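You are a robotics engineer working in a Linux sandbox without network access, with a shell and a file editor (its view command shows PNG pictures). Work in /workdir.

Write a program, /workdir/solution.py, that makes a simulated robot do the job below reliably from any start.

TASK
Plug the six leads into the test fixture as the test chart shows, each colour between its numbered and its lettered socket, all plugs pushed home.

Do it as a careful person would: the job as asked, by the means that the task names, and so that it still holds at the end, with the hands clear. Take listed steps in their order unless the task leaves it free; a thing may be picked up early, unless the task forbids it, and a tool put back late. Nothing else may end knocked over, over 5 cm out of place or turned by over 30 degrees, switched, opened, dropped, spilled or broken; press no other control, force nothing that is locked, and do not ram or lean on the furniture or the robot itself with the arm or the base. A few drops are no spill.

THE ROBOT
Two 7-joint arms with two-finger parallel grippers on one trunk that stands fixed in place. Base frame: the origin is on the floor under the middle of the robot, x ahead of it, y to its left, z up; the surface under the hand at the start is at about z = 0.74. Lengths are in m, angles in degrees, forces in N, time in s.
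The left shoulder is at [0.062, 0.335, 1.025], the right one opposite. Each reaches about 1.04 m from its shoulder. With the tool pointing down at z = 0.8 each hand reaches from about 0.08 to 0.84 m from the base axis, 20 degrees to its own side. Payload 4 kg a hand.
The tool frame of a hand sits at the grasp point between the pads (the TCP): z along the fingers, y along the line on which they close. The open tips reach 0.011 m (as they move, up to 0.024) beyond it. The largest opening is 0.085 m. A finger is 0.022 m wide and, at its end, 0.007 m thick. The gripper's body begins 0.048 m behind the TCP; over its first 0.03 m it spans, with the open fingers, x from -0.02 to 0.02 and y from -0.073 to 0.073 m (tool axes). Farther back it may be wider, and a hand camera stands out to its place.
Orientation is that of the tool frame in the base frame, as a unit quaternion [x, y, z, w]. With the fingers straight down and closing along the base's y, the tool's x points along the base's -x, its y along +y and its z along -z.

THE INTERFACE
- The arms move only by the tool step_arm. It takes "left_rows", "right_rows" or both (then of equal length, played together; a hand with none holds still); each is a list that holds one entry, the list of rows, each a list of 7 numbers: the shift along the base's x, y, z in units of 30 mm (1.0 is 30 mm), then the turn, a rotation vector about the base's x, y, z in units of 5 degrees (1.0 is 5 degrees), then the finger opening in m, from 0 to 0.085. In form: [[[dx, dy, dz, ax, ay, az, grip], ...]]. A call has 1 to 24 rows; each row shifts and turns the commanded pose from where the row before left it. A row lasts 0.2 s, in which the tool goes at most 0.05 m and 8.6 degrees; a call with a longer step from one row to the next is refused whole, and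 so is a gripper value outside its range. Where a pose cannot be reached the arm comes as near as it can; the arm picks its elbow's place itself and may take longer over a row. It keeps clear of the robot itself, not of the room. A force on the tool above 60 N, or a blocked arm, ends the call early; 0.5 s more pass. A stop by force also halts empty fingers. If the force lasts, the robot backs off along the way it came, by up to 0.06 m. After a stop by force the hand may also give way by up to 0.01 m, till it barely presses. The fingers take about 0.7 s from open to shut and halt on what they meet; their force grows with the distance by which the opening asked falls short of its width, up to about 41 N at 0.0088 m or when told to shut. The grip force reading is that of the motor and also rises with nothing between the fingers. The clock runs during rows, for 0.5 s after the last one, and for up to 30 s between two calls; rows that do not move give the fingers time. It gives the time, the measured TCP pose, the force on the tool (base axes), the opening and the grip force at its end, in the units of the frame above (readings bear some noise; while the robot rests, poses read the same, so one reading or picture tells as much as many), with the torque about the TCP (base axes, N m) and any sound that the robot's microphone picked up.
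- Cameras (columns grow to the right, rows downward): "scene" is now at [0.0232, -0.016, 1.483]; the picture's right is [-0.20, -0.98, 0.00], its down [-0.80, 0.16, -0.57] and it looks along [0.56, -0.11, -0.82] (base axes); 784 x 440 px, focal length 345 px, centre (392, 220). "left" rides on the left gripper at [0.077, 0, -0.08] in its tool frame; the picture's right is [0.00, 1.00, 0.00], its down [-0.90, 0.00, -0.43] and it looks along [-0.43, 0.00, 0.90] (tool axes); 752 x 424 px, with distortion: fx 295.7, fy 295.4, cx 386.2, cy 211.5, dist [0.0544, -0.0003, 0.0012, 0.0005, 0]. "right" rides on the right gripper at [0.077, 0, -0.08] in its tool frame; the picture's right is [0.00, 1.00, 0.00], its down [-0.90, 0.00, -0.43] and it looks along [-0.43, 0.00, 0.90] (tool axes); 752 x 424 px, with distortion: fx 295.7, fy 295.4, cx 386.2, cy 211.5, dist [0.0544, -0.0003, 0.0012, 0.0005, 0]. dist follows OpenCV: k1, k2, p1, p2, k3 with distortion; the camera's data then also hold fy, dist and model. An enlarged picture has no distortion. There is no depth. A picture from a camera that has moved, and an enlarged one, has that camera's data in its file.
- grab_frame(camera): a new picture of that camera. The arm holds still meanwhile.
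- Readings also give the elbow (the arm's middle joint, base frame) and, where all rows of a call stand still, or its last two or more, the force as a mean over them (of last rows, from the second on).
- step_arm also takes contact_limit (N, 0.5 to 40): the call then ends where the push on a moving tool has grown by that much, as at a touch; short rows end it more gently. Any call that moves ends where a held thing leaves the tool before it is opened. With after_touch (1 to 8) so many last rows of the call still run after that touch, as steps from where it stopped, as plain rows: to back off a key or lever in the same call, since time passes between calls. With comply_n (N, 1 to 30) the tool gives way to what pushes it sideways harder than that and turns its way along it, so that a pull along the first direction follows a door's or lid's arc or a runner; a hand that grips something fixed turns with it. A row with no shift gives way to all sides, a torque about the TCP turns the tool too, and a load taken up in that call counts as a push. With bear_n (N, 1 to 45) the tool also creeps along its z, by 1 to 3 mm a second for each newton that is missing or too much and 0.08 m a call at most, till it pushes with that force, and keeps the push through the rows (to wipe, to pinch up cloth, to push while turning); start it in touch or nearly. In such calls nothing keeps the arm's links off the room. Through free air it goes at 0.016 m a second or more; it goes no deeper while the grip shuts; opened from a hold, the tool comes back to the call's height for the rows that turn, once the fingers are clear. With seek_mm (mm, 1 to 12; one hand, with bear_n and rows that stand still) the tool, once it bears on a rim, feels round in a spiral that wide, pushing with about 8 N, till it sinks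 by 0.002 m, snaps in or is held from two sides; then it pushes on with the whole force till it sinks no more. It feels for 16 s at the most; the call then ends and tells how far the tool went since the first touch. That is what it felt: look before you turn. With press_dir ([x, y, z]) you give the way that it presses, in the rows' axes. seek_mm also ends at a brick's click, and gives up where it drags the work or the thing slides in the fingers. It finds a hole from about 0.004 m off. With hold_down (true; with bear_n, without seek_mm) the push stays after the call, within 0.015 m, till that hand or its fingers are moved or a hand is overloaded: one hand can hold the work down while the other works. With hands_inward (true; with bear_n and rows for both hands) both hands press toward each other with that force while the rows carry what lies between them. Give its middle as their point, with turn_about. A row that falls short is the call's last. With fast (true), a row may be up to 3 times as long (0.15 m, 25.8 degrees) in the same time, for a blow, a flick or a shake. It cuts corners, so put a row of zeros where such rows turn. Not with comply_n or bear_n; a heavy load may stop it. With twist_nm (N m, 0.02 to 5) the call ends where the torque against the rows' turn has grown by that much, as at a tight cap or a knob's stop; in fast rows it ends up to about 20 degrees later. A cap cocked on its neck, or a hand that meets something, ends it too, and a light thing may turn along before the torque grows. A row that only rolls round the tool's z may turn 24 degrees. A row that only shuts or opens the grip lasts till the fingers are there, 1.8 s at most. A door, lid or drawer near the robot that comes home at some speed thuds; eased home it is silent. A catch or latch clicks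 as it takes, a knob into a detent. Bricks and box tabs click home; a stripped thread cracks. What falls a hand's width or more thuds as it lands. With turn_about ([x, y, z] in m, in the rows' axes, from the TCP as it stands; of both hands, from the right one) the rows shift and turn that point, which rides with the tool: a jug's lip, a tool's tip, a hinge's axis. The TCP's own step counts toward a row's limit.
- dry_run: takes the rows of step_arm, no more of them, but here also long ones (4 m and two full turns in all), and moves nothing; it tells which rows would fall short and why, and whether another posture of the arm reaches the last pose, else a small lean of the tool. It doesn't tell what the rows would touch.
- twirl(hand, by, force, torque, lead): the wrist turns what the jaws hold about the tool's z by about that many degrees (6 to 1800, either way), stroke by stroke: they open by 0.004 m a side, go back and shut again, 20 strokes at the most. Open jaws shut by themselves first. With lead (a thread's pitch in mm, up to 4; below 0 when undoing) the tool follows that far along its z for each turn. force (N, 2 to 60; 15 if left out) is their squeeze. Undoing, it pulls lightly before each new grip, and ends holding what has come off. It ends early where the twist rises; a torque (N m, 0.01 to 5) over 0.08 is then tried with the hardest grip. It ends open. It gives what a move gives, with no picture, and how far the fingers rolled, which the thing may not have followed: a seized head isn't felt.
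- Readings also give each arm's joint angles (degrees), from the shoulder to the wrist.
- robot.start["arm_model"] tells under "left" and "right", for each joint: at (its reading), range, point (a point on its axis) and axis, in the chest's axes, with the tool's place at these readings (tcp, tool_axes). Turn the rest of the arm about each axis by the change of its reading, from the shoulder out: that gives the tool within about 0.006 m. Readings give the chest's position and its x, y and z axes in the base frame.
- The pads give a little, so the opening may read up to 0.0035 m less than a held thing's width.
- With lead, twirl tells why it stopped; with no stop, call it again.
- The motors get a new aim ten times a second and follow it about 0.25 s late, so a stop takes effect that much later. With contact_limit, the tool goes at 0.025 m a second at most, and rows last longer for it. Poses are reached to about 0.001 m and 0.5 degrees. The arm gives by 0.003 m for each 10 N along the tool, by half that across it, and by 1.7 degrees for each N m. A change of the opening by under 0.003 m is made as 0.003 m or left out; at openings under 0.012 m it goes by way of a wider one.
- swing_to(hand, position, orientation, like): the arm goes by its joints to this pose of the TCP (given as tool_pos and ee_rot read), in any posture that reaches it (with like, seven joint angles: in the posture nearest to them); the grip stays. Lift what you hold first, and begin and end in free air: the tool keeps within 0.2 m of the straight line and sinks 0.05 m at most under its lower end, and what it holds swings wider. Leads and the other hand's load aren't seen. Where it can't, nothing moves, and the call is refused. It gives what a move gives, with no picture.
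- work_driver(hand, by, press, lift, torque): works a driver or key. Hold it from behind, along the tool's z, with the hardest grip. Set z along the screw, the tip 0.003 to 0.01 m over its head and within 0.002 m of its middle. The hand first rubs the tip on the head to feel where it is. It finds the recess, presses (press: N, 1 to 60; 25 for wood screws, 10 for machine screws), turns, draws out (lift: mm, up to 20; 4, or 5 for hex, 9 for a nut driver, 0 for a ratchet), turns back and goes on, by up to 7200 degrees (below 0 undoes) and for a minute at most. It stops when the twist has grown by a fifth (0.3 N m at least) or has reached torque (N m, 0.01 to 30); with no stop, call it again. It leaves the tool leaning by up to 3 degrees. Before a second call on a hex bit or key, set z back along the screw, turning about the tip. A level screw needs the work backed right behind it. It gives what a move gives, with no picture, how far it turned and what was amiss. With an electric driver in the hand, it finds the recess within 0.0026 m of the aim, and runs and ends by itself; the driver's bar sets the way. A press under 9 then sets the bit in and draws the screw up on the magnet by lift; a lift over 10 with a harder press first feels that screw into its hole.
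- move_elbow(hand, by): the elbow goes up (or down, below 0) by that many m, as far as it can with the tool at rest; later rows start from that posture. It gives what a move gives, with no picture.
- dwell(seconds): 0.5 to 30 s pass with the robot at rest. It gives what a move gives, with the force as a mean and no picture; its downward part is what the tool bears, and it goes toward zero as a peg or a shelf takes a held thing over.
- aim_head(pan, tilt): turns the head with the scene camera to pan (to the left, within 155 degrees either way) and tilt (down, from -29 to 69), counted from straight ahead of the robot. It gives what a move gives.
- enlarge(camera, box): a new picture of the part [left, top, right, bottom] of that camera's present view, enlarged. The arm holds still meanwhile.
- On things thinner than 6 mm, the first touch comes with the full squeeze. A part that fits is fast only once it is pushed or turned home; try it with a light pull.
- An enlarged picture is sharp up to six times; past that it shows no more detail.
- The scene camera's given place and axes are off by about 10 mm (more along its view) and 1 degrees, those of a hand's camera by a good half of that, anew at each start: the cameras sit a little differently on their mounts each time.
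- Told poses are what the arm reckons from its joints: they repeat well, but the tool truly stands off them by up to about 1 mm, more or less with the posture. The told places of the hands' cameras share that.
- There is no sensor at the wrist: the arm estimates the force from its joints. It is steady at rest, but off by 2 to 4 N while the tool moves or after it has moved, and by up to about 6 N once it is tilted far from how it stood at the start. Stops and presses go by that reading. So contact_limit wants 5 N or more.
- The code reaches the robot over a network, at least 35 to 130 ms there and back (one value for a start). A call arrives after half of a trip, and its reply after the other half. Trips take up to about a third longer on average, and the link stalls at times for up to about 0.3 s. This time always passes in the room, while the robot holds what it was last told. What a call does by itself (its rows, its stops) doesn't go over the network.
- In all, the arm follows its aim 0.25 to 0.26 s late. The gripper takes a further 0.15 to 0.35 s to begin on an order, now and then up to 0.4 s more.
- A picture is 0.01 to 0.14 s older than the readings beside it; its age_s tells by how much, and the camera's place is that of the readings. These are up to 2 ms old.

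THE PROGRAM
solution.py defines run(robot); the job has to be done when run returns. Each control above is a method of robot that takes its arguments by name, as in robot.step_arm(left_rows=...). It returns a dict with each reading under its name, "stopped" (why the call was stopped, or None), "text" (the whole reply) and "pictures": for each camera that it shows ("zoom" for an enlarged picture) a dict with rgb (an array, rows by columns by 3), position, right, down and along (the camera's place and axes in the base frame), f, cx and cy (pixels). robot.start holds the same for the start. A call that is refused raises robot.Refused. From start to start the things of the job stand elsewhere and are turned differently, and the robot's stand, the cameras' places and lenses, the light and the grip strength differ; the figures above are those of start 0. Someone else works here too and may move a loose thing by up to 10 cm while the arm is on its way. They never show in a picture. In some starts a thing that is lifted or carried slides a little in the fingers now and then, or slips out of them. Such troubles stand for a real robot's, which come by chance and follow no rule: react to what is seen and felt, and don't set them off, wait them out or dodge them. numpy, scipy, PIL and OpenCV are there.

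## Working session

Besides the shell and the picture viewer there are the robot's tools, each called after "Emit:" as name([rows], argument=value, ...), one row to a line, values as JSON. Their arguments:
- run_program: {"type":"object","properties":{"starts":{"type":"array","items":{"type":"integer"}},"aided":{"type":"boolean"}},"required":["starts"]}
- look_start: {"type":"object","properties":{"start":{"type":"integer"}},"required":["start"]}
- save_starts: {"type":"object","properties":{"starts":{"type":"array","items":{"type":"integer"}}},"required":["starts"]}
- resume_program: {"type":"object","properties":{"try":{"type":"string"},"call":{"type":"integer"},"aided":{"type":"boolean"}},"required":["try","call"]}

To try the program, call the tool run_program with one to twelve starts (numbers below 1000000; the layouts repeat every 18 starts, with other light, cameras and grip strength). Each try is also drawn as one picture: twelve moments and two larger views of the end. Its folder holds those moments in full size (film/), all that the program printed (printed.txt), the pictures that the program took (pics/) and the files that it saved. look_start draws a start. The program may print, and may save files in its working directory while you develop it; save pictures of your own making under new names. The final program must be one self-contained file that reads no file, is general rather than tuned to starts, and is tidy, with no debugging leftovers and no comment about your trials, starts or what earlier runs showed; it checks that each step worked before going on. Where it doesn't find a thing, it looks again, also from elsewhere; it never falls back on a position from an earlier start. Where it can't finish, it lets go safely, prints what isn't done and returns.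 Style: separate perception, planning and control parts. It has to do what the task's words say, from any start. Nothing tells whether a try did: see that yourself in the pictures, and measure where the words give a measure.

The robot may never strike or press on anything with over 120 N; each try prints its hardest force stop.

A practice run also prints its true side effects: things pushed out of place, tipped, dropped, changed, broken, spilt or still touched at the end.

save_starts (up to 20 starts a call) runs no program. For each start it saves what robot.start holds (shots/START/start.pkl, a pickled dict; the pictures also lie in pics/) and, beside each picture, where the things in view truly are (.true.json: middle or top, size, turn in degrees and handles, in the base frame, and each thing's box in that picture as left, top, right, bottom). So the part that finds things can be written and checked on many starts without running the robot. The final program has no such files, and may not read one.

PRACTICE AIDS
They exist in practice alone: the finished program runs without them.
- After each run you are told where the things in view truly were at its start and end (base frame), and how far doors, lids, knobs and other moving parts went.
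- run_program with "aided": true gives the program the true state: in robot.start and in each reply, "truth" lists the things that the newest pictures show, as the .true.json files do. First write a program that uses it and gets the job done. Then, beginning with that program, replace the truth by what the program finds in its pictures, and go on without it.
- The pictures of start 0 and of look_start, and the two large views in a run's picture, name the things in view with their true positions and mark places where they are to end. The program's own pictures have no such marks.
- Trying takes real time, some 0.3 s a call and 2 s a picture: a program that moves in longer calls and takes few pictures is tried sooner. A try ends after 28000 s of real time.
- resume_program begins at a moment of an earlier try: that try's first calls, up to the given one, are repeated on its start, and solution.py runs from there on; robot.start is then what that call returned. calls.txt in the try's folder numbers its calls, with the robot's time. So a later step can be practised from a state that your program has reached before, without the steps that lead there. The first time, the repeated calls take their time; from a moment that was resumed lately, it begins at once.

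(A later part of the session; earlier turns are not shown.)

```bash
cd /workdir && cat src/70_job.py
```

```text
# ======================================================================================
# Control: one hand at work
# ======================================================================================

SET_IN_FORCE, PUSH_FORCE = 16.0, {TWO_PIN: 31.0, BARREL: 25.0}
PUSHES = [(0.8, 0, 0), (1, 0, 0), (1, 0, 0.001), (1, 0, -0.001), (1.1, 0.001, 0), (1.1, -0.001, 0)]  # strength, y, z


class Hand:
    """An arm with its camera. `fixture` is where this arm, with its own small errors, finds the fixture."""

    def __init__(self, robot, name):
        self.name, self.arm, self.reach = name, Arm(robot, name), Reach(robot.start, name)
        self.camera = Camera(robot, name, self.arm)
        self.fixture = None

    def park(self):
        self.arm.swing(park_pose(self.name), PARK_POSTURE)

    def retire(self):
        self.arm.try_move(park_pose(self.name), step=0.046, turn=8.4)
        self.park()

    def calibrate(self, fixture):
        for _ in range(3):
            pictures = []
            for pose in calibration_poses(self.reach, fixture):
                self.arm.try_move(pose)
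                self.arm.hold_still(1)
                pictures.append(self.camera.look().picture)
            mount, found, error = calibrate(pictures, fixture, [0.015, 0.015, 0.003, 1.5])
            if error < 1.5:
                self.camera.mount, self.fixture = mount, found
                self.camera.balance = colour_balance(View(pictures[0], mount), found)
                return
            fixture = fixture.shifted(np.array([-0.02, 0.0, 0.01]))
        raise Setback(f"the {self.name} camera does not make out the sockets")

    def sight(self, point, half, mat_edge=-np.inf):
        return Sight(self.camera.look_at(point + box_part((-half, half), (-half, half), (0,))), self.fixture, mat_edge)

    def scan(self, mat_edge):
        """Sights of this hand's side of the bench."""
        sights = []
        for x, y in ((-0.09, 0.45), (-0.09, 0.25), (-0.09, 0.05), (-0.26, 0.05), (-0.26, 0.25), (-0.26, 0.45)):
            target = bench_frame(self.fixture).outer([x, self.reach.side * y, 0])
            for pose in close_look_poses(self.reach, self.fixture, target)[-1:]:
                self.arm.try_move(pose)
                self.arm.hold_still(1)
                sights.append(self.sight(target, 0.12, mat_edge))
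        return sights

    def inspect(self, plug, kinds):
        """Looks at a plug from close by: which of these kinds it is, where exactly it lies, and what lies round it."""
        sights = []
        middle = plug.frame.outer([-0.015, 0, 0])
        for pose in close_look_poses(self.reach, self.fixture, middle, turn_along(self.reach, self.fixture, plug)):
            self.arm.try_move(pose)
            self.arm.hold_still(1)
            sights.append(self.sight(middle, 0.075))
        bench_z = bench_frame(self.fixture).origin[2]
        plug = measure_plug(sights, plug, kinds, bench_z) if len(sights) > 1 else None
        if plug is None:
            raise Setback("it was not seen from close by")
        return plug, find_clutter(sights, plug, bench_z)

    def approach(self, grasp, above):
        """Brings the open fingers to just over a grasp."""
        arm = self.arm
        arm.set_grip(grasp.opening)
        path = [replace(above, origin=np.r_[above.origin[:2], max(above.origin[2], arm.aim.origin[2])]), above]
        if not arm.can_follow(*path, grasp.landing, grasp.pose):
            raise Setback("the arm cannot follow the way to it")
        arm.move(*path)
        arm.lower_to(grasp.landing.shifted((0.02 - grasp.entry[2]) * UP))
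        if any(grasp.entry):
            arm.move(grasp.landing, grasp.pose.shifted(grasp.entry[2] * UP), step=0.005, contact_limit=TOUCH)

    def grip(self, grasp):
        self.arm.set_grip(0.0)
        opening = self.arm.opening
        if not grasp.widths[0] < opening < grasp.widths[1]:
            self.arm.set_grip(grasp.opening)
            raise Setback(f"the fingers shut to {1000 * opening:.1f} mm")

    def take(self, plug, grasp):
        """Grips a plug that lies under the fingers. Gives the plug as it sits in the hand's frame."""
        doubt = LYING_DOUBT * [1, 1, 1, 1, 0.01, 0.01]
        if not (grasp.by_cord or confirm_plug(self.sight(plug.frame.origin, 0.03), plug, doubt, 0.003)):
            raise Setback("it has moved")
        self.arm.lower_to(grasp.pose)
        held = as_held(plug, self.arm.pose)
        self.grip(grasp)
        return held

    def carry(self, *poses):
        """Moves gently; makes sure that a held plug stays in the fingers and that no cord is pulled taut."""
        opening = self.arm.opening
        for _ in range(2):
            arrived = self.arm.gets_to(*poses, step=0.025, turn=7.0, contact_limit=TOUCH)
            if self.arm.opening < opening - 0.003:
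                raise Setback("it slipped in the fingers")
            if arrived:
                return
            self.give_slack()
        raise Setback(f"something holds the {self.name} hand back")

    def give_slack(self):
        """Moves toward the middle of the sockets, which slackens any plugged-in cord that clings to a finger."""
        way = (np.array([-0.07, 0.0, 0.0]) - self.fixture.inner(self.arm.pose.origin)) * (1, 1, 0)
        if way[0] > 0.01:
            way *= min(1.0, 0.05 / np.linalg.norm(way))
            self.arm.try_move(self.arm.pose.shifted(self.fixture.axes @ way), step=0.012, contact_limit=TOUCH)

    def look_at_held(self, held):
        expected = replace(held, frame=self.arm.pose.carry(held.frame))
        return self.sight(expected.frame.outer([-0.004, 0, 0]), 0.035), expected

    def check_held(self, held, strict):
        """Looks how a plug sits in the fingers. Only its place to the side can be measured finely."""
        sight, expected = self.look_at_held(held)
        seen = confirm_plug(sight, expected, HELD_DOUBT, 0.004)
        if seen:
            aside = np.clip(expected.frame.inner(seen.frame.origin)[1], -0.0015, 0.0015)
            return replace(held, frame=held.frame.shifted(aside * held.frame.axes[:, 1]))
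        if strict:
            raise Setback("it does not sit in the fingers as it was taken")
        return held

    def lay_down(self, pose, opening):
        if self.arm.aim.origin[2] > pose.origin[2] + 0.03:
            self.arm.try_move(pose.shifted(0.02 * UP), step=0.02)
        self.arm.try_move(pose.shifted(0.001 * UP), step=0.005, contact_limit=TOUCH)
        self.arm.set_grip(opening)

    def plug_in(self, held, seat):
        """Sets a held plug into its socket, pushes, and lets go. Tells whether it snapped home."""
        arm, ahead = self.arm, self.fixture.axes[:, 0]
        home = self.fixture.carry(seat).carry(held.frame.inverse)
        mouth = home.shifted(-PIN_LENGTH[held.kind] * ahead)

        def entered(depth):
            return arm.snapped or (arm.pose.origin - mouth.origin) @ ahead > depth

        self.carry(mouth.shifted(0.035 * UP - 0.007 * ahead), mouth.shifted(-0.007 * ahead))
        off = arm.aim.origin - arm.pose.origin
        arm.snapped, arm.idle_force = False, arm.force
        arm.try_move(mouth.shifted(0.008 * ahead + off * ramp(np.abs(off), 0.0004, 0.001)), step=0.003)
        arm.push(ahead, home, SET_IN_FORCE)
        lines = [home]
        if not entered(0.3 * PIN_LENGTH[held.kind]):
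            arm.ease_off(ahead)
            arm.hold_still(6, bear_n=14, seek_mm=5, press_dir=ahead.tolist())
            arm.aim = arm.pose
            aside = self.fixture.axes @ (self.fixture.axes.T @ (arm.pose.origin - home.origin) * (0, 1, 1))
            lines.append(home.shifted(aside))
            if not entered(0.0023) and np.linalg.norm(aside) > 0.003:
                raise Setback("it did not find the socket")
            if not arm.snapped:
                arm.try_move(arm.pose.shifted(-aside), step=0.002)
        for line in lines:
            if not arm.snapped and not entered(PIN_LENGTH[held.kind] + 0.002):
                self.push_home(line, PUSH_FORCE[held.kind])
        arm.ease_off(ahead)
        if not entered(0.0023):
            raise Setback("it did not go into the socket")
        arm.set_grip(BODY_WIDTH[held.kind] + 0.01)
        return arm.snapped

    def push_home(self, home, force):
        """Pushes until the plug snaps or slides in the fingers. Each new push allows for how the arm gave way sideways."""
        arm, ahead = self.arm, self.fixture.axes[:, 0]
        furthest = home.shifted(0.003 * ahead)
        for count, (strength, y, z) in enumerate(PUSHES):
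            if count:
                give = self.fixture.axes.T @ (arm.pose.origin - arm.aim.origin)
                depth = (arm.pose.origin - home.origin) @ ahead
                offset = np.r_[depth, np.clip((y, z) - give[1:], -0.0024, 0.0024)]
                arm.try_move(home.shifted(self.fixture.axes @ offset), step=0.006)
            arm.push(ahead, furthest, strength * force)
            if arm.snapped or (furthest.origin - arm.pose.origin) @ ahead <= 0:
                break
        arm.ease_off(ahead)

    def press_home(self, grasp, force):
        """Grips a plug that stands proud of its socket, and pushes. Tells whether it snapped home."""
        arm = self.arm
        arm.lower_to(grasp.pose)
        arm.snapped, arm.idle_force = False, arm.force
        self.grip(grasp)
        self.push_home(grasp.pose.shifted((HOME_X - PROUD_X + 0.001) * self.fixture.axes[:, 0] + DROOP * UP), force)
        return arm.snapped


# ======================================================================================
# The job
# ======================================================================================

MOST_TURNS, MOST_SETBACKS = 70, 20
TIP_OVER = 42.0  # by how much a plug that stands on its edge is rolled before it is let go


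class Job:
    def __init__(self, robot):
        self.robot = robot
        self.hands = {name: Hand(robot, name) for name in HANDS}
        self.head = Camera(robot, "scene")
        self.fixture = self.planner = self.mat_edge = self.unused_face = self.at_work = self.just_freed = None
        self.seated, self.setbacks, self.shifts, self.tried = {}, Counter(), Counter(), defaultdict(list)

    def prepare(self):
        for hand in self.hands.values():
            hand.park()
        self.locate_fixture()
        for hand in self.hands.values():
            hand.calibrate(self.fixture)
            self.fixture = hand.fixture
            hand.retire()
        found = [hand.fixture for hand in self.hands.values()]
        self.fixture = Frame(np.mean([frame.origin for frame in found], axis=0), np.mean([frame.yaw for frame in found]))
        chart = self.look_at_chart()
        self.locate_fixture()
        self.mat_edge = find_mat_edge(self.bench_sight((-0.5, -0.1), (-0.4, 0.4)), self.fixture)
        self.unused_face = self.face_view()
        self.planner = Planner({name: hand.reach for name, hand in self.hands.items()}, self.fixture, chart, self.seated)

    def locate_fixture(self):
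        """Finds the fixture with the head camera and takes that camera's bearings on it."""
        for y in (0.0, 0.3, -0.3):
            rough = self.fixture or find_fixture(self.head.turn_to(np.array([0.6, y, ROUGH_BENCH_Z])))
            if rough is None:
                continue
            self.head.turn_to(rough.outer([-0.1, y / 3, 0]))
            view = self.head.look_at(rough.outer(box_part((0,), (-0.38, 0.38), (-0.06, 0.06))))
            doubt = [0.0005, 0.0005, 0.0005, 0.1] if self.fixture else [0.03, 0.03, 0.003, 3.0]
            mount, fixture, error = calibrate([view.picture], rough, doubt)
            if error < 1.5:
                self.head.mount, self.fixture = mount, fixture
                self.head.balance = colour_balance(View(view.picture, mount), fixture)
                return
        raise Setback("the test fixture was not found")

    def look_at_chart(self):
        for y, half in ((0.0, 0.38), (0.0, 0.28), (0.2, 0.3), (-0.2, 0.3), (0.0, 0.5)):
            self.head.turn_to(self.fixture.outer([0.22, y, 0.2]))
            with suppress(Setback):
                return read_chart(self.head.look_at(self.fixture.outer(box_part((0.22,), (y - half, y + half), (0.0, 0.42)))))
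        raise Setback("the test chart could not be read")

    def bench_sight(self, xs, ys):
        view = self.head.look_at(bench_frame(self.fixture).outer(box_part(xs, ys, (0,))))
        return Sight(view, self.fixture, self.mat_edge or -np.inf)

    def face_view(self):
        return self.head.look_at(self.fixture.outer(box_part((0, -0.04), (-0.3, 0.3), (-0.05, 0.05))))

    def check_sockets(self):
        """Looks which plugs are still in their sockets, and which of them stand proud."""
        view = self.face_view()
        for name in list(self.seated):
            state = socket_state(view, self.unused_face, self.fixture, self.planner.chart[name])
            if state == EMPTY:
                del self.seated[name]
            elif state == PROUD and self.setbacks[name] < MOST_SETBACKS:
                self.seated[name] = PROUD

    def survey(self):
        """Finds the loose plugs with the head camera, and with the hands' cameras if that misses one."""
        wanted = set(self.planner.chart) - set(self.seated)
        sights = [self.bench_sight((self.mat_edge - 0.04, 0.01), ys) for ys in ((-0.04, 0.52), (-0.52, 0.04))]
        layout = Layout(sights, self.fixture, self.mat_edge, wanted)
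        for hand in self.hands.values():
            if wanted - set(layout.plugs):
                self.at_work = hand
                layout.add_plugs(hand.scan(self.mat_edge), wanted - set(layout.plugs))
                self.withdraw()
        return layout

    def next_plug(self, layout):
        """The plug to deal with next, and whether it is only to be laid out of its partner's way."""
        def rank(plug):
            return order.trouble(plug.name) + 0.5 * max(self.setbacks[plug.name] - 1, 0) - 1.5 * (plug.name == self.just_freed)

        order = Order(self.planner, layout)
        proud = [self.planner.set_in(name, self.fixture) for name, state in self.seated.items() if state == PROUD]
        loose = sorted(layout.plugs.values(), key=rank)
        plug = next((plug for plug in proud + loose if self.setbacks[plug.name] < MOST_SETBACKS), None)
        other = layout.plugs.get(plug.partner) if plug in loose else None
        if other and self.attempts(other) < 4 and self.planner.in_the_way(other, layout):
            return other, True
        return plug, False

    def attempts(self, plug):
        return self.setbacks[plug.name] + self.shifts[plug.name]

    def work(self):
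        for _ in range(MOST_TURNS):
            self.check_sockets()
            layout = self.survey()
            plug, aside = self.next_plug(layout)
            if plug is None:
                return
            self.just_freed = None
            try:
                if plug.name in self.seated:
                    self.press_home(plug.name, layout)
                else:
                    self.handle(plug, layout, aside)
                    self.just_freed = None if aside else plug.name
            except (Setback, self.robot.Refused) as setback:
                print(f"{plug.colour} {plug.kind} plug: {setback}")
                self.setbacks[plug.name] += 1
            self.withdraw()

    def choose_hand(self, plug, aside=False):
        """The hand for a plug: the one at work if that will do; after setbacks they take turns."""
        names = self.planner.hands_for(plug, aside)
        if not (self.at_work and self.at_work.name in names):
            self.withdraw()
            self.at_work = self.hands[names[self.setbacks[plug.name] % len(names)]]
        return self.at_work

    def inspect(self, plug, aside):
        """Looks at a plug from close by, and again with the other hand if that one turns out to suit it better."""
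        kinds = [kind for kind in KINDS if (plug.colour, kind) not in self.seated]
        hand = self.choose_hand(plug, aside)
        plug, clutter = hand.inspect(plug, kinds)
        if self.choose_hand(plug, aside) is not hand:
            plug, clutter = self.at_work.inspect(plug, kinds)
        return self.at_work, plug, clutter

    def handle(self, plug, layout, aside):
        """Plugs a plug in, or else moves it to where that can be done."""
        planner = self.planner
        hand, plug, clutter = self.inspect(plug, aside)
        attempts, tried = self.attempts(plug), self.tried[plug.name]
        plugging = None if aside else planner.freest(hand.name, planner.ways_in(hand.name, plug), clutter, tried)
        direct = plugging is not None and hindrance(plugging, clutter) < 14 + 6 * attempts and attempts % 5 < 4
        shifting = planner.workable(hand.name, shifting_grasps(plug) + cord_grasps(clutter.cord))
        grasp = plugging if direct else planner.freest(hand.name, shifting, clutter, tried)
        if grasp is None:
            raise Setback("there is no way to take it")
        tried.append(grasp)
        self.setbacks[plug.name] += not direct and self.shifts[plug.name] > 1
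        self.shifts[plug.name] += not direct
        only_drawn = grasp.by_cord or (plugging is not None and not direct and attempts % 5 < 3)
        drawn = planner.way_out(hand.name, plug, grasp, clutter, only_drawn)
        hand.approach(grasp, planner.raised(grasp.landing))
        held = hand.take(plug, grasp)
        try:
            hand.carry(grasp.pose.shifted(SKIM_HEIGHT * UP), drawn)
            if not only_drawn:
                hand.carry(planner.raised(drawn))
            if only_drawn or (attempts < 6 and cord_on(*hand.look_at_held(held))):
                hand.lay_down(drawn.shifted(-SKIM_HEIGHT * UP), grasp.opening)
            elif direct:
                if held.on_edge:
                    hand, held, grasp = self.hand_over(hand, held)
                hand.carry(planner.showing_pose(hand.name, plug.name))
                snapped = hand.plug_in(hand.check_held(held, attempts < 4), planner.seat(plug.name))
                self.seated[plug.name] = HOME if snapped else PROUD
        finally:
            if hand.arm.grip == 0:
                self.put_down(hand, held, grasp, layout)
        if self.seated.get(plug.name) == PROUD:
            self.press_home(plug.name, layout)

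    def hand_over(self, giver, held):
        """Passes a plug that is held on edge to the other hand, in which it lies flat. Gives that hand, plug and grasp."""
        taker = self.hands[OTHER[giver.name]]
        grasp = self.planner.taking_grasp(taker.name, held.name)
        standby = grasp.pose.shifted(0.1 * grasp.pose.axes[:, 2])
        giver.carry(self.planner.giving_pose(giver.name, held))
        taker.arm.set_grip(grasp.opening)
        leaving = taker
        try:
            taker.arm.move(standby)
            taker.arm.move(grasp.pose, step=0.01, contact_limit=TOUCH)
            offered = giver.arm.pose.carry(held.frame)
            held = as_held(replace(held, frame=replace(offered, roll=0.0)), taker.arm.pose)
            taker.grip(grasp)
            giver.arm.set_grip(giver.arm.opening + 0.008)
            self.at_work, leaving = taker, giver
        finally:
            leaving.arm.try_move(leaving.arm.pose.shifted(0.1 * leaving.arm.pose.axes[:, 2]), step=0.02)
            leaving.retire()
        return taker, held, grasp

    def press_home(self, name, layout):
        """Takes fresh grips on a plug that stands proud and pushes it home, or else takes it out again."""
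        del self.seated[name]
        hand = self.choose_hand(self.planner.set_in(name, self.fixture))
        plug = self.planner.set_in(name, hand.fixture)
        grasps = [grasp for choice in (shoulder_grasps, pressing_grasps)
                  for grasp in list(self.planner.ways_in(hand.name, plug, choice(plug)))[:1]]
        self.seated[name] = PROUD
        if not grasps:
            raise Setback("there is no way to take it")
        for grasp in grasps:
            hand.approach(grasp, self.planner.raised(grasp.pose))
            if hand.press_home(grasp, 1.3 * PUSH_FORCE[plug.kind]):
                self.seated[name] = HOME
                hand.arm.set_grip(grasp.opening)
                return
        del self.seated[name]
        self.put_down(hand, as_held(plug, grasp.pose), grasp, layout)
        raise Setback("it did not snap home")

    def put_down(self, hand, held, grasp, layout):
        arm = hand.arm
        arm.aim = arm.pose
        if self.fixture.inner(arm.pose.origin)[0] > -0.06:
            arm.try_move(arm.pose.shifted(-0.035 * self.fixture.axes[:, 0]), step=0.01)
        if arm.opening > 0.001:
            with suppress(Setback):
                hand.carry(self.planner.raised(arm.aim))
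                plug = replace(held, frame=arm.pose.carry(held.frame))
                tip_over = TIP_OVER * (-1) ** self.shifts[plug.name]
                places = self.planner.resting_places(plug, layout, 0.05 * np.clip(self.shifts[plug.name] - 1, 0, 3))
                pose = self.planner.resting_pose(hand.name, plug, replace(grasp, pose=arm.pose), places, tip_over) or grasp.pose
                hand.carry(self.planner.raised(pose))
                hand.lay_down(pose, grasp.opening + 0.004)
        if arm.grip == 0:
            hand.lay_down(self.planner.raised(arm.aim, 0.015), grasp.opening + 0.004)

    def withdraw(self):
        """Takes the hand at work up and out of the head camera's view."""
        hand, self.at_work = self.at_work, None
        if hand is None:
            return
        arm = hand.arm
        arm.aim = arm.pose
        for _ in range(3):
            if self.planner.bench.inner(arm.pose.origin)[2] < 0.18:
                back = -0.004 * self.fixture.axes[:, 0] * (self.fixture.inner(arm.pose.origin)[0] > -0.08)
                with suppress(Setback):
                    hand.carry(arm.pose.shifted(0.02 * UP + back), self.planner.raised(arm.pose.shifted(4 * back), 0.2))
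        hand.retire()


def run(robot):
    job = Job(robot)
    try:
        job.prepare()
        job.work()
    except (Setback, robot.Refused) as setback:
        print(f"Stopped: {setback}")
    left = [f"{colour} {kind}" for colour, kind in product(COLOURS, KINDS) if job.seated.get((colour, kind)) != HOME]
    print("Not plugged in: " + ", ".join(left) if left else "All twelve plugs are home.")
```

```bash
cd /workdir && cat src/10_model.py src/45_bench.py
```

```text
"""Plug the six test leads into the fixture as the test chart shows.

The parts, in order: the sizes of things, perception, planning, control, and the job itself.
Lengths are in m and angles in degrees; points are in the robot's base frame unless said otherwise.
"""
from collections import Counter, defaultdict
from contextlib import suppress
from dataclasses import dataclass, replace
from functools import cache, cached_property
from itertools import product

import cv2
import numpy as np
from scipy import ndimage
from scipy.cluster.vq import kmeans2
from scipy.optimize import least_squares, linear_sum_assignment
from scipy.spatial import ConvexHull
from scipy.spatial.transform import Rotation

# ======================================================================================
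# Sizes and shapes
# ======================================================================================

COLOURS = ("red", "orange", "yellow", "blue", "white", "black")
TWO_PIN, BARREL = KINDS = ("two-pin", "barrel")
HANDS = ("left", "right")
SIDE, OTHER = {"left": 1, "right": -1}, {"left": "right", "right": "left"}
UP = np.array([0.0, 0.0, 1.0])

# The fixture's frame: origin amid the row of sockets, x into the face, y to the left.
NUMBERS, LETTERS = "123456", "ABCDEF"
SOCKET_Y = dict(zip(NUMBERS + LETTERS, np.r_[0.265 - 0.045 * np.arange(6), -0.040 - 0.045 * np.arange(6)]))
PATCHES = np.array([[0.0, 0.9875 * y, -0.0005] for y in SOCKET_Y.values()])  # printed round the sockets
PATCH_SIZE = (0.0296, 0.0254)
PANEL_TINT = np.array([1.0, 1.01, 0.945])
SOCKET_HEIGHT = 0.05
FIXTURE_HALF_WIDTH, FIXTURE_DEPTH, FIXTURE_HEIGHT = 0.31, 0.11, 0.115
ROUGH_BENCH_Z = 0.74

# A plug's frame: origin amid its body, x toward the pins.
BODY_HALF_LENGTH, BODY_HALF_HEIGHT = 0.013, 0.0065
BODY_WIDTH = {TWO_PIN: 0.0194, BARREL: 0.013}
PIN_LENGTH = {TWO_PIN: 0.0105, BARREL: 0.0085}
SLEEVE_END = -0.023
CORD_RADIUS, CORD_LENGTH = 0.002, 0.55
HOME_X, PROUD_X = -0.013, -0.019  # a plug's origin in the fixture's frame: pushed home, and only set in
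DROOP = 0.001  # of a plug that is only set in

FINGER_TIP = 0.024  # beyond the TCP, at the narrow openings used here
FINGER_HALF_WIDTH, FINGER_THICKNESS = 0.011, 0.007
WIDE_OPEN = 0.085


def axes(yaw=0.0, pitch=0.0, roll=0.0):
    """The axes of a thing that heads `yaw` to the left, with its nose raised by `pitch`."""
    return Rotation.from_euler("ZYX", [yaw, -pitch, roll], degrees=True).as_matrix()


def wrap(angle):
    return (angle + 180.0) % 360.0 - 180.0


def bearing(vector):
    return np.degrees(np.arctan2(vector[1], vector[0]))


@dataclass(frozen=True, eq=False)
class Frame:
    """A place with a heading. For a hand: the middle of its finger tips, which point along -z."""
    origin: np.ndarray
    yaw: float = 0.0
    pitch: float = 0.0
    roll: float = 0.0

    @classmethod
    def of(cls, origin, matrix, near_yaw=0.0):
        yaw, nose_down, roll = Rotation.from_matrix(matrix).as_euler("ZYX", degrees=True)
        return cls(np.asarray(origin, float), near_yaw + wrap(yaw - near_yaw), -nose_down, roll)

    @cached_property
    def axes(self):
        return axes(self.yaw, self.pitch, self.roll)

    @property
    def angles(self):
        return np.array([self.yaw, self.pitch, self.roll])

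    @property
    def inverse(self):
        return self.relate(Frame(np.zeros(3)))

    def outer(self, points):
        return self.origin + np.asarray(points, float) @ self.axes.T

    def inner(self, points):
        return (np.asarray(points, float) - self.origin) @ self.axes

    def carry(self, other):
        """The frame `other`, given in this one, as seen from outside."""
        return Frame.of(self.outer(other.origin), self.axes @ other.axes, self.yaw + other.yaw)

    def relate(self, other):
        """The frame `other` as seen from this one."""
        return Frame.of(self.inner(other.origin), self.axes.T @ other.axes)

    def shifted(self, by):
        return replace(self, origin=self.origin + by)


def round_part(*rings, y=0.0):
    """Corner points of a turned part along x, from its (x, radius) rings."""
    turn = np.linspace(0, 2 * np.pi, 24, endpoint=False)
    return np.vstack([np.c_[np.full(24, x), y + r * np.cos(turn), r * np.sin(turn)] for x, r in rings])


def box_part(xs, ys, zs):
    return np.array(list(product(xs, ys, zs)), float)


def bevelled_body():
    half = np.array([BODY_HALF_LENGTH, BODY_WIDTH[TWO_PIN] / 2, BODY_HALF_HEIGHT])
    insets = [(0, 0.0017, 0.0012), (0.0012, 0, 0.0017), (0.0012, 0.0017, 0)]
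    return np.vstack([box_part(*np.outer(half - inset, (-1, 1))) for inset in insets])


BODY = {TWO_PIN: bevelled_body(),
        BARREL: round_part((-0.013, 0.0057), (-0.012, 0.0065), (0.012, 0.0065), (0.013, 0.0057))}
PINS = {TWO_PIN: [round_part((0.013, 0.0014), (0.0235, 0.0014), y=y) for y in (-0.0045, 0.0045)],
        BARREL: [round_part((0.013, 0.0026), (0.0215, 0.0024))]}
PIN_MIDDLES = {kind: np.vstack([pin.mean(0) + box_part((0.0, 0.0015, 0.003), (0,), (0,)) for pin in PINS[kind]]) for kind in KINDS}
SLEEVE = round_part((-0.013, 0.0044), (SLEEVE_END, 0.003))
CORD_STUB = round_part((SLEEVE_END, CORD_RADIUS), (-0.036, CORD_RADIUS))


@dataclass(frozen=True, eq=False)
class Plug:
    colour: str
    kind: str
    frame: Frame
    quality: float = 1.0

    @property
    def name(self):
        return self.colour, self.kind

    @property
    def partner(self):
        """The name of the plug at the lead's other end."""
        return self.colour, KINDS[self.kind == TWO_PIN]

    @property
    def on_edge(self):
        """Whether it is rolled so far that fingers from above would shut on its broad sides."""
        return self.kind == TWO_PIN and 35 < self.frame.roll % 180 < 145


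def as_held(plug, pose):
    """A plug in the frame of a hand whose fingers have shut on it, and so have centred and squared it."""
    frame = pose.relate(plug.frame)
    return replace(plug, frame=Frame(frame.origin * (1, 0, 1), 180.0 * round(frame.yaw / 180), frame.pitch, 90.0 * plug.on_edge))


class Setback(Exception):
    """A step did not work out; the text tells what was seen or felt."""



# ======================================================================================
# Perception: what lies round the plugs
# ======================================================================================

def thick_part(mask, cells):
    return cv2.morphologyEx(np.uint8(mask), cv2.MORPH_OPEN, cv2.getStructuringElement(cv2.MORPH_ELLIPSE, (cells, cells)))


@dataclass(frozen=True, eq=False)
class Clutter:
    """What lies near a plug, as a point for each square mm."""
    tops: np.ndarray  # of everything
    solids: np.ndarray  # the tops of other plugs, which do not give way under a finger
    cord: list  # frames along the plug's own cord, which is no part of the rest


def trace_cord(sights, plug, bench_z):
    """Frames along a plug's cord, 1 cm apart and heading toward the plug, as far as the sights show it."""
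    index = COLOURS.index(plug.colour)
    images = [cv2.GaussianBlur(sight.shares[..., index] - 0.5 * sight.shares[..., MAT], (0, 0),
                               0.001 * sight.view.scale_at(plug.frame.origin)) for sight in sights]

    def evidence(points):
        pixels = [sight.view.project(points) for sight in sights]
        return np.mean([look_up(image, at) * sight.view.shows(at) for sight, image, at in zip(sights, images, pixels)], axis=0)

    paths, scores = plug.frame.outer([[[-BODY_HALF_LENGTH, 0, 0], [SLEEVE_END, 0, 0]]]), np.zeros(1)
    swerves = box_part(*[(-0.007, -0.0035, -0.0013, 0.0, 0.0013, 0.0035, 0.007)] * 3)
    for _ in range(9):
        ways = paths[:, -1:] - paths[:, -2:-1] + swerves
        ends = paths[:, -1:] + 0.01 * ways / np.linalg.norm(ways, axis=-1, keepdims=True)
        ends[..., 2] = ends[..., 2].clip(bench_z + CORD_RADIUS)
        totals = scores[:, None] + evidence(ends) + evidence((ends + paths[:, -1:]) / 2) - 12000 * (swerves ** 2).sum(1)
        kept = np.unravel_index(np.argsort(-totals, axis=None)[:200], totals.shape)
        paths, scores = np.concatenate([paths[kept[0]], ends[kept][:, None]], axis=1), totals[kept]
    path, seen = paths[0], evidence(paths[:1])[0] > 0.4
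    frames = []
    for step in range(2, len(path) - 1):
        if not seen[step - 2:step + 1].any():
            break
        way = path[step - 1] - path[step + 1]
        frames += [Frame(path[step], bearing(way), bearing((np.hypot(*way[:2]), way[2])))] * int(seen[step])
    return frames


def find_clutter(sights, plug, bench_z):
    """Whatever lies near a plug, as far as the sights agree on it."""
    sheet = Sheet.square(Frame(np.r_[plug.frame.origin[:2], bench_z]), 0.09, 0.001)
    points, cord = sheet.points(), trace_cord(sights, plug, bench_z)
    beliefs = []  # of each pixel: 0 for the mat, 1 for a thing, between them where it can't be told
    covers = []  # the pixels in which another lead hides the plug
    for sight in sights:
        def draw(frames, parts):
            return fill_hulls(sight.blank.shape, [sight.view.project(frame.outer(part)) for frame, part in product(frames, parts)])

        def foreign(colours):
            return thick_part(sum(sight.shares[..., COLOURS.index(colour)] for colour in colours if colour != plug.colour) > 0.7, 5)

        own = draw([plug.frame], [BODY[plug.kind], SLEEVE, *PINS[plug.kind]])
        own |= ((draw([plug.frame], [round_part((SLEEVE_END, 0.004), (-0.04, 0.008))])
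                 | draw(cord, [round_part((-0.013, 0.006), (0.013, 0.006))]))
                & grow(sight.shares[..., COLOURS.index(plug.colour)] > 0.5, 2))
        body = grow(draw([plug.frame], [BODY[plug.kind], SLEEVE]), 3)
        beside = foreign(COLOURS if plug.colour in HUES else HUES) > grow(draw([plug.frame], PINS[plug.kind]), 3) | body
        beliefs.append(np.float32(np.where(sight.blank | (grow(own, 3) > beside), 0.5, sight.shares[..., MAT] < 0.5)))
        covers.append(body & foreign(HUES))

    def filled(height):
        pixels = [sight.view.project(points + height * UP) for sight in sights]
        votes = np.array([np.where(sight.view.shows(at), look_up(belief, at), 0.5)
                          for sight, belief, at in zip(sights, beliefs, pixels)])
        return thick_part((votes.min(0) > 0.25) & (votes.mean(0) > 0.74), 3)

    low, solid = filled(CORD_RADIUS), thick_part(filled(BODY_HALF_HEIGHT), 9)
    flat_cords = grow(low > grow(thick_part(low, 11), 2), 1)
    for sight, belief, covered in zip(sights, beliefs, covers):
        belief[look_up(flat_cords, sheet.cell(sight.view.ground(bench_z + CORD_RADIUS))) > 0] *= 0.5
        other_half = thick_part((belief == 1) & (sight.shares[..., COLOURS.index(plug.colour)] > 0.7), 5)
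        belief[other_half > 0] = 1.3  # of the same lead, which does not stand out where it runs over the plug
        belief[thick_part(covered, 5) > 0] = 1
    top = 2 * CORD_RADIUS * low
    for height in np.arange(0.006, 0.062, 0.003):
        top[filled(height) > 0] = height + CORD_RADIUS
    return Clutter((points + top[..., None] * UP)[top > 0], points[solid > 0] + 2 * BODY_HALF_HEIGHT * UP,
                   [frame for frame in cord if np.linalg.norm(frame.origin - plug.frame.origin) < 0.078])


def find_mat_edge(sight, fixture):
    """How far toward the robot the mat reaches, as an x of the fixture's frame."""
    sheet = Sheet(bench_frame(fixture), (-0.6, -0.15), (-0.4, 0.4), 0.002)
    seen = sight.view.shows(sight.view.project(sheet.points()))
    bare = sight.at(sheet.points())[..., MAT].sum(1) <= 0.4 * seen.sum(1)
    return -0.146 - sheet.step * np.r_[bare, True].argmax()


class Layout:
    """Where the wanted plugs lie on the bench, and where there is room."""

    def __init__(self, sights, fixture, mat_edge, wanted):
        self.mat_edge = mat_edge
        self.sheet = Sheet(bench_frame(fixture, BODY_HALF_HEIGHT), (mat_edge - 0.03, 0.03), (-0.56, 0.56), 0.001)
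        shares = np.max([sight.at(self.sheet.points()) for sight in sights], axis=0)
        self.taken, self.blank = shares[..., MAT] < 0.6, shares.sum(-1) < 0.3
        self.colours = cv2.GaussianBlur(shares, (0, 0), 1.6)[..., :MAT].argmax(-1)
        self.plugs = {}
        self.add_plugs(sights, wanted)

    def add_plugs(self, sights, wanted):
        known = [plug.frame.origin for plug in self.plugs.values()]
        for colour in {colour for colour, _ in wanted}:
            spotted = [plug for sight in sights for plug in spot_plugs(sight, self.sheet, colour)
                       if all(np.linalg.norm(plug.frame.origin - place) > 0.012 for place in known)]
            for plug in best_ends(spotted, [kind for kind in KINDS if (colour, kind) in wanted]):
                self.plugs[plug.name] = plug

    def lead(self, colour):
        return self.taken & ~self.blank & (self.colours == COLOURS.index(colour))

    def room_at(self, colour, places):
        """How far each of a table of places is from everything but the lead of this colour."""
        others = thick_part(self.taken > grow(self.lead(colour), 2), 2)
        return look_up(np.float32(ndimage.distance_transform_edt(1 - others) * self.sheet.step), self.sheet.cell(places))

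    def bend(self, plug, other_end):
        """Where a plug's cord turns back: the visible part that is furthest from both ends."""
        _, parts, stats, _ = cv2.connectedComponentsWithStats(thick_part(self.lead(plug.colour), 2))
        points = np.vstack([plug.frame.outer([-0.08, 0, 0]), self.sheet.points()[(parts > 0) & (stats[parts, 4] > 150)]])
        lengths = np.linalg.norm(points - plug.frame.origin, axis=1) + np.linalg.norm(points - other_end, axis=1)
        return points[np.argmax(lengths * (lengths < CORD_LENGTH + 0.06))]


EMPTY, PROUD, HOME = "empty", "proud", "home"


def socket_state(view, unused, fixture, socket):
    """Whether a socket holds a plug and how deep, by how it differs from a view of it `unused`."""
    y, half = SOCKET_Y[socket], 0.007 if socket in NUMBERS else 0.004
    back = Sheet(fixture.shifted(BODY_HALF_HEIGHT * UP), (-0.028, -0.02), (y - 0.005, y + 0.005), 0.001)
    now, before = (back.paint(v)[0] for v in (view, unused))
    if (np.abs(now - before).max(-1) > 0.25 * before.max()).mean() < 0.55:
        return EMPTY
    rims = Sheet(replace(fixture, pitch=90.0), (-0.001, 0.003), (y - half, y + half), 0.0005)
    now, before = (rims.paint(v)[0].mean(-1).ravel() for v in (view, unused))
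    return PROUD if np.corrcoef(now, before)[0, 1] > 0.5 and now.mean() < 1.8 * before.mean() else HOME
```

```bash
cd /workdir && cat src/55_grasp.py
```

```text
# ======================================================================================
# Planning: grasps and places
# ======================================================================================

TRAVEL_HEIGHT = 0.085  # of the finger tips over the bench: above the cords of seated plugs
SKIM_HEIGHT = 0.005  # lifted so far, a plug passes over cords that lie flat and under those that do not
OVER_THE_PLUG = 0.0135
CROSSING = 0.05  # a plug that passes its partner by more than this twists the lead into a loop
HAND_TIERS = np.array([  # height over the tips, extent ahead, behind, and to each side of the opening
    [0.000, 0.011, 0.011, 0.007], [0.012, 0.011, 0.011, 0.014], [0.036, 0.011, 0.011, 0.020],
    [0.037, 0.0195, 0.0195, 0.022], [0.070, 0.020, 0.020, 0.058], [0.085, 0.022, 0.100, 0.060],
    [0.110, 0.040, 0.105, 0.060]])


@dataclass(frozen=True, eq=False)
class Grasp:
    pose: Frame
    opening: float  # on the way down
    widths: tuple  # between which the fingers should come to rest
    cost: float
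    entry: tuple = (0.0, 0.0, 0.0)  # from where the fingers come in, brushing aside what they meet
    by_cord: bool = False

    @property
    def landing(self):
        return self.pose.shifted(self.entry)

    @property
    def ploughs(self):
        return 0 < self.entry[2] < OVER_THE_PLUG


def off_the_bench(pose, opening, bench_z):
    """The pose drawn back along its fingers as far as it takes to keep their tips above the bench."""
    half = opening / 2 + FINGER_THICKNESS
    lowest = pose.outer(box_part((-FINGER_HALF_WIDTH, FINGER_HALF_WIDTH), (-half, half), (0,)))[:, 2].min()
    return pose.shifted(max(bench_z + 0.0005 - lowest, 0) / pose.axes[2, 2] * pose.axes[:, 2])


def grasp_at(plug, along, pitch, lift, gap, cost, turn=0.0):
    """A grasp `along` a plug's axis from the middle of its body, the tips `lift` over its underside."""
    on_body = along + FINGER_HALF_WIDTH > -BODY_HALF_LENGTH
    width, height = (BODY_WIDTH[plug.kind], 2 * BODY_HALF_HEIGHT)[::-1 if plug.on_edge else 1]
    lean = wrap(2 * plug.frame.roll - 180 * plug.on_edge) / 2
    frame = replace(plug.frame, roll=np.clip(lean, -25, 25) * on_body)
    askew = np.radians(abs(lean - frame.roll))
    across = width * np.cos(askew) + height * np.sin(askew) if on_body else 0.009
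    tips = np.array([along, 0.0, lift + FINGER_HALF_WIDTH * np.sin(np.radians(abs(pitch))) - height / 2])
    widths = (width - 0.002, width + 0.0015) if on_body else (0.001, 0.0105)
    return Grasp(frame.carry(Frame(tips, turn, pitch)), across + 2 * gap, widths, cost)


def plugging_grasps(plug):
    """Grasps that leave the fingers clear of the fixture when the plug is home."""
    def firm(pitch, back, lift):
        if plug.kind == TWO_PIN:
            return pitch < 15 or (pitch < 20 and back < 0.005) or back + lift < 0.002
        return back < 0.005 and (pitch < 5 or lift < 0.002 and pitch < 15 or back + lift < 0.002 and pitch < 20)

    return [grasp_at(plug, along - back, pitch, lift, gap, cost + 1200 * back + 1500 * lift - 1200 * gap)
            for (pitch, along, cost), back, lift, gap
            in product([(12, -0.005, 0), (19, -0.004, 2), (26, -0.003, 8), (3, -0.0095, 6)],
                       (0.0, 0.004, 0.0075), (0.001, 0.0045), (0.005, 0.0025)) if firm(pitch, back, lift)]


def giving_grasps(plug):
    """Grasps on the front of a plug that stands on its edge; they leave the rest of it for the other hand."""
    return [grasp_at(plug, 0.014, pitch, lift, gap, 1000 * (abs(lift - 0.002) - gap), turn)
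            for (pitch, turn), lift, gap in product([(-10, 0), (10, 180)], (0.002, 0.005), (0.005, 0.0025))]


def pressing_grasps(plug):
    """Grasps for a plug that is already set into its socket, where the fingers can reach right past it."""
    return [grasp_at(plug, -0.006, pitch, -0.004, 0.005, 0.0) for pitch in (12, 19, 26, 33)]


def shoulder_grasps(plug):
    """Grasps on the sleeve of a plug that is set into its socket; they push on the back of its body."""
    return [grasp_at(plug, -0.0275, pitch, 0.0015 - 0.00038 * pitch, 0.007, 0.0) for pitch in (5, 12, 19, 26)]


def shifting_grasps(plug):
    """Grasps that are good enough to move a plug about, by its body or its sleeve."""
    return [grasp_at(plug, along, pitch, lift, gap,
                     100 * abs(along + 0.003) + 0.1 * abs(pitch) + 1000 * (lift - gap) + turn / 30, turn)
            for along, pitch, lift, gap, turn in product((0.014, 0.006, -0.003, -0.016, -0.028),
                                                         (0, 15, 30, -15), (0.0006, 0.0045), (0.005, 0.0025), (0, 180))
            if lift < 0.002 or pitch == 0]


def cord_grasps(cord):
    """Grasps for drawing a plug along by its cord."""
    return [Grasp(Frame(frame.origin - 0.006 * UP, frame.yaw + turn, pitch), 0.008 + 2 * gap, (0.001, 0.0055),
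                  6 + index + 0.1 * abs(pitch) + 0.1 * abs(frame.pitch) - 1000 * gap + turn / 30, by_cord=True)
            for (index, frame), pitch, gap, turn in product(enumerate(cord), (0, 15), (0.005, 0.0025), (0, 180))]


def snag_area(pose, opening, tops):
    """How many square mm of other things the fingers would pinch or, counted for less, come down on."""
    x, y, z = Frame(pose.origin, pose.yaw).inner(tops).T
    slope = np.tan(np.radians(pose.pitch))
    lean = np.minimum(z, 0.035) * slope
    met = ((np.abs(x + lean / 2) < FINGER_HALF_WIDTH + 0.001 + np.abs(lean) / 2) & (z > x * slope)
           & (np.abs(y) < opening / 2 + FINGER_THICKNESS + 0.001))
    trodden = (np.abs(y) > opening / 2 + 0.001) & (z < 0.004)
    return (met * np.where(trodden, 0.25, 1.0)).sum()


def hand_meets(pose, opening, points, margin=0.003):
    """How many of these points lie within the hand."""
    x, y, z = pose.inner(points).T
    ahead, behind, aside = (np.interp(z + margin, HAND_TIERS[:, 0], extent) + margin for extent in HAND_TIERS.T[1:])
    return ((z > -margin) & (x < ahead) & (x > -behind) & (np.abs(y) < opening / 2 + aside)).sum()


def shoved_inward(grasp, points):
    """How many of the points that ploughing fingers meet first would be pushed toward the plug instead of away from it."""
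    x, y, _ = Frame(grasp.pose.origin, bearing(grasp.entry)).inner(points).T
    outward = np.abs(y) - grasp.opening / 2 - FINGER_THICKNESS / 2
    met = (x > -FINGER_HALF_WIDTH) & (x < np.hypot(*grasp.entry[:2])) & (np.abs(outward) < FINGER_THICKNESS / 2 + 0.001)
    return (met & (x > x[met].max(initial=-1.0) - 0.004) & (outward < 0.001)).sum()


def hindrance(grasp, clutter):
    """The snag area of a grasp, with the way in that it takes."""
    def descent(pose, tops):
        return snag_area(pose, grasp.opening, tops) + 4 * hand_meets(pose, grasp.opening, clutter.solids, 0.0)

    landing = descent(grasp.landing, clutter.tops)
    if not any(grasp.entry):
        return landing
    low = clutter.tops[clutter.tops[:, 2] < grasp.landing.origin[2] + 0.011]
    if not grasp.ploughs:
        return landing + descent(grasp.pose, low)
    brushed = sum(descent(grasp.pose.shifted(t * np.array(grasp.entry)), clutter.tops) for t in (0.0, 0.5))
    return landing + 0.025 * brushed + 3 * shoved_inward(grasp, clutter.solids) + shoved_inward(grasp, low)


def entries(grasp):
    """A grasp as reached from any side over the plug's top, or low along the plug so that the fingers plough their way."""
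    high = [(shift + OVER_THE_PLUG * UP, 8) for shift in level_shifts((0.012, 0.024, 0.036), 8)]
    low = [(axes(grasp.pose.yaw) @ shift + 0.001 * UP, 10) for shift in level_shifts((0.014, 0.024, 0.034, 0.044), 2)
           if grasp.widths[0] > 2 * CORD_RADIUS]
    return [replace(grasp, entry=tuple(entry), cost=grasp.cost + cost + 200 * np.hypot(*entry[:2])) for entry, cost in high + low]


def level_shifts(lengths, count):
    return [length * axes(yaw)[:, 0] for length in lengths for yaw in np.arange(count) * 360 / count]


class Planner:
    """Decides which hand takes a plug, how, and where to."""

    def __init__(self, reach, fixture, chart, seated):
        self.reach, self.fixture, self.chart, self.seated = reach, fixture, chart, seated
        self.bench = bench_frame(fixture)

    def raised(self, pose, height=TRAVEL_HEIGHT):
        return replace(pose, origin=np.r_[pose.origin[:2], self.bench.origin[2] + height])

    def seat(self, name, x=HOME_X):
        """A plug's frame in line with its socket, within the fixture's frame."""
        return Frame(np.array([x, SOCKET_Y[self.chart[name]], 0.0]))

    def set_in(self, name, fixture):
        """A plug as it stands in its socket before it is pushed home."""
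        return Plug(*name, fixture.carry(self.seat(name, PROUD_X)))

    def showing_pose(self, hand, name):
        """A pose before a plug's socket in which the hand's camera has the mat behind the plug."""
        poses = [self.raised(self.fixture.carry(replace(self.seat(name, x), pitch=pitch)))
                 for x, pitch in ((-0.145, 0.0), (-0.18, 4.0), (-0.22, 9.0))]
        return next((pose for pose in poses if self.reach[hand].allows(pose)), poses[-1])

    def obstacles(self):
        """Points of the fixture and of the seated plugs, with the space under them."""
        ys = np.arange(-FIXTURE_HALF_WIDTH - 0.02, FIXTURE_HALF_WIDTH + 0.021, 0.006)
        parts = [box_part((0.0,), ys, np.arange(0.0, FIXTURE_HEIGHT + 0.005, 0.008)),
                 box_part(np.arange(0.0, FIXTURE_DEPTH, 0.015), ys[::3], (0.06, FIXTURE_HEIGHT + 0.005))]
        parts += [box_part(np.arange(-0.032, 0, 0.008), self.seat(name).origin[1] + np.array([-0.009, 0.0, 0.009]),
                           np.arange(0.002, 0.06, 0.008)) for name in self.seated]
        return self.bench.outer(np.vstack(parts))

    def workable(self, hand, grasps):
        """Those of the grasps that a hand can come down to, with the wrist wound as it has to be."""
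        reach, obstacles = self.reach[hand], self.obstacles()
        for grasp in grasps:
            grasp = replace(grasp, pose=reach.wound(off_the_bench(grasp.pose, grasp.opening, self.bench.origin[2])))
            if (reach.allows(grasp.pose, self.raised(grasp.pose), self.raised(grasp.landing))
                    and not any(hand_meets(pose, grasp.opening, obstacles) for pose in (grasp.pose, grasp.landing))):
                yield grasp

    def meeting(self, hand):
        """Where a plug changes hands: its frame as if it lay flat in this hand, which leans to its own side."""
        return self.bench.carry(Frame(np.array([-0.13, 0.0, 0.15]), roll=-45.0 * SIDE[hand]))

    def giving_pose(self, hand, held):
        return self.reach[hand].wound(self.meeting(hand).carry(replace(held.frame, roll=0.0).inverse))

    def taking_grasp(self, hand, name):
        grasp = grasp_at(Plug(*name, Frame(np.zeros(3))), -0.007, 12, 0.0, 0.007, 0.0)
        return replace(grasp, pose=self.meeting(hand).carry(grasp.pose))

    def ways_in(self, hand, plug, grasps=None):
        """The grasps with which a hand can take a plug to its socket or, if it stands on its edge, to the other hand."""
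        if plug.on_edge and not any(self.ways_in(OTHER[hand], self.set_in(plug.name, self.fixture))):
            return
        for grasp in self.workable(hand, grasps or (giving_grasps if plug.on_edge else plugging_grasps)(plug)):
            held = as_held(plug, grasp.pose)
            home = self.fixture.carry(self.seat(plug.name)).carry(held.frame.inverse)
            goals = [self.giving_pose(hand, held)] if plug.on_edge else [home.shifted(0.02 * self.fixture.axes[:, 0]), self.raised(home)]
            if abs(grasp.pose.yaw - goals[0].yaw) < 185 and self.reach[hand].allows(*goals):
                yield grasp

    def hands_for(self, plug, only_shifting=False):
        """The hands that can do something with a plug: those that can plug it in, else those best placed to shift it."""
        def strain(hand, *frames):
            return sum(np.linalg.norm(self.reach[hand].span(frame)) for frame in frames)

        able = [hand for hand in HANDS if not only_shifting and any(self.ways_in(hand, plug))]
        if able:
            return sorted(able, key=lambda hand: strain(hand, plug.frame, self.fixture.carry(self.seat(plug.name))))
        level = Frame(plug.frame.origin, plug.frame.yaw)
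        strains = {hand: strain(hand, level) + abs(self.reach[hand].wound(level).yaw) / 600
                   - any(self.workable(hand, shifting_grasps(plug))) for hand in HANDS}
        return [hand for hand in sorted(strains, key=strains.get) if strains[hand] < min(strains.values()) + 0.15]

    def freest(self, hand, grasps, clutter, tried):
        """The grasp that other things hinder least and that is unlike those `tried` in vain; None if there is none."""
        def trouble(grasp):
            alike = sum(np.linalg.norm([grasp.pose.origin - old.pose.origin, grasp.landing.origin - old.landing.origin]) < 0.012
                        for old in tried)
            ploughs_again = grasp.ploughs and any(old.ploughs for old in tried[-2:])
            return grasp.cost + hindrance(grasp, clutter) + 12 * alike + 100 * ploughs_again

        grasps = list(grasps)
        if all(trouble(grasp) > grasp.cost + 5 for grasp in grasps):
            grasps += [entering for grasp in grasps for entering in entries(grasp)]
        return next(self.workable(hand, sorted(grasps, key=trouble)), None)

    def way_out(self, hand, plug, grasp, clutter, to_stay):
        """Where the hand skims with a gripped plug: from under other cords and, if it is to stay there, well clear of all."""
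        skimming = replace(grasp, pose=grasp.pose.shifted(SKIM_HEIGHT * UP), entry=(0.0, 0.0, 0.0))
        over = clutter.tops[clutter.tops[:, 2] > plug.frame.origin[2] + 0.004]
        ahead = axes(bearing(plug.frame.origin - grasp.pose.origin) if grasp.by_cord else plug.frame.yaw)[:, 0]

        def depth(shift):
            return self.fixture.inner(plug.frame.origin + shift)[0]

        def possible(shift):
            back_the_way_in = shift @ grasp.entry >= 0.7 * np.linalg.norm(shift) * np.hypot(*grasp.entry[:2])
            return depth(shift) <= max(depth(0.0), -0.05) and (shift @ ahead <= 0 if grasp.by_cord else back_the_way_in)

        def trouble(shift):
            x, y, _ = Frame(plug.frame.origin + shift, plug.frame.yaw).inner(clutter.tops if to_stay else over).T
            near = ramp(np.abs(x + 0.003), 0.036, 0.016) * ramp(np.abs(y), 0.036 if to_stay else 0.016, 0.008)
            brushed = np.mean([snag_area(skimming.pose.shifted(t * shift), grasp.widths[1], over) for t in (0.3, 0.65, 1.0)])
            return near.sum() + brushed + 600 * np.linalg.norm(shift + 0.015 * ahead) + 5000 * to_stay * max(depth(shift) + 0.08, 0)

        shifts = filter(possible, level_shifts(np.arange(0.025 if to_stay else 0.005, 0.07, 0.01), 16))
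        ends = (replace(skimming, pose=skimming.pose.shifted(shift)) for shift in sorted(shifts, key=trouble))
        return next(self.workable(hand, ends), skimming).pose

    def overlap(self, plug, places):
        """How far a plug at these places would lie on the wrong side of its partner's socket."""
        own, other = (self.seat(name).origin[1] for name in (plug.name, plug.partner))
        return (self.fixture.inner(places)[..., 1] - other) * np.sign(other - own)

    def in_the_way(self, plug, layout):
        """Whether a plug's partner would have to cross it, and there is room to lay it out of the way."""
        if self.overlap(plug, plug.frame.origin) < CROSSING:
            return False
        place = next(self.resting_places(plug, layout)).origin
        return self.overlap(plug, place) < 0 and layout.room_at(plug.colour, [[place]]).item() > 0.02

    def other_end(self, plug, layout):
        """Where the other end of a plug's lead is; as far as that is not known, beside the plug."""
        if plug.partner in self.seated:
            return self.fixture.outer(self.seat(plug.partner).origin)
        return layout.plugs.get(plug.partner, plug).frame.origin

    def resting_places(self, plug, layout, least_move=0.0):
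        """Frames for laying a plug down, the freest and nearest first, each heading as the cord will trail there."""
        places = self.bench.outer(box_part(np.arange(layout.mat_edge + 0.05, -0.085, 0.01), np.arange(-0.42, 0.42, 0.01),
                                           (BODY_HALF_HEIGHT,)))
        other = self.other_end(plug, layout)
        bend = layout.bend(plug, other)
        moves, apart, to_go = (np.linalg.norm((places - point)[:, :2], axis=1) for point
                               in (plug.frame.origin, other, self.fixture.outer(self.seat(plug.name, -0.11).origin)))
        kink = wrap(plug.frame.yaw - bearing(plug.frame.origin - bend))
        headings = bearing((places - bend).T) + kink * np.exp(-moves / 0.1)
        room = layout.room_at(plug.colour, np.linspace(places, bend, 28)[:-3])
        cost = (moves + 5 * np.maximum(least_move - moves, 0) + 0.3 * to_go - 15 * np.minimum(room[0], 0.04)
                + np.linspace(0.15, 0.06, len(room)) @ ramp(room, 0.012, 0.0)
                + 3 * np.maximum(apart - 0.75 * CORD_LENGTH, 0) + 10 * np.maximum(0.06 - apart, 0)
                + 10 * np.maximum(self.overlap(plug, places) + 0.07, 0))
        return (Frame(places[index], headings[index]) for index in np.argsort(cost))

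    def resting_pose(self, hand, plug, grasp, places, tip_over):
        """The hand pose that lays a held plug on the first of these places from which it can be plugged in.

        A plug that stands on its edge is rolled by `tip_over`, so that it falls flat unless its cord twists it back.
        """
        hold = plug.frame.relate(grasp.pose)
        fallback = None
        for place in places:
            trailing = wrap(place.yaw - self.fixture.yaw)
            for most in (80, 60, 40, 20, 0):
                laid = Frame(place.origin, self.fixture.yaw + np.clip(trailing, -most, most))
                pose = replace(laid, roll=(90 + tip_over) * plug.on_edge).carry(hold)
                laying = next(self.workable(hand, [replace(grasp, pose=pose, entry=(0.0, 0.0, 0.0))]), None)
                if laying and abs(laying.pose.yaw - grasp.pose.yaw - (laid.yaw - wrap(plug.frame.yaw))) < 90:
                    fallback = fallback or laying.pose
                    yaw = laid.yaw + 0.7 * wrap(place.yaw - laid.yaw)
                    if all(self.surely_pluggable(replace(plug, frame=replace(laid, yaw=yaw, roll=roll)))
                           for roll in {0.0, 90.0 * plug.on_edge}):
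                        return laying.pose
                    break
        return fallback

    def surely_pluggable(self, plug):
        """Whether a plug could be plugged in from here even if its cord pulled it aside a little."""
        def pluggable(hand, stray):
            return any(self.ways_in(hand, stray, None if stray.on_edge else [grasp_at(stray, -0.005, 19, 0.001, 0.005, 0)]))

        level = replace(plug.frame, roll=0.0)
        strays = [replace(plug, frame=level.carry(Frame(np.array([0.0, y, 0.0]), 500 * y, 0.0, plug.frame.roll))) for y in (-0.025, 0.025)]
        return any(all(pluggable(hand, stray) for stray in strays) for hand in HANDS)
```

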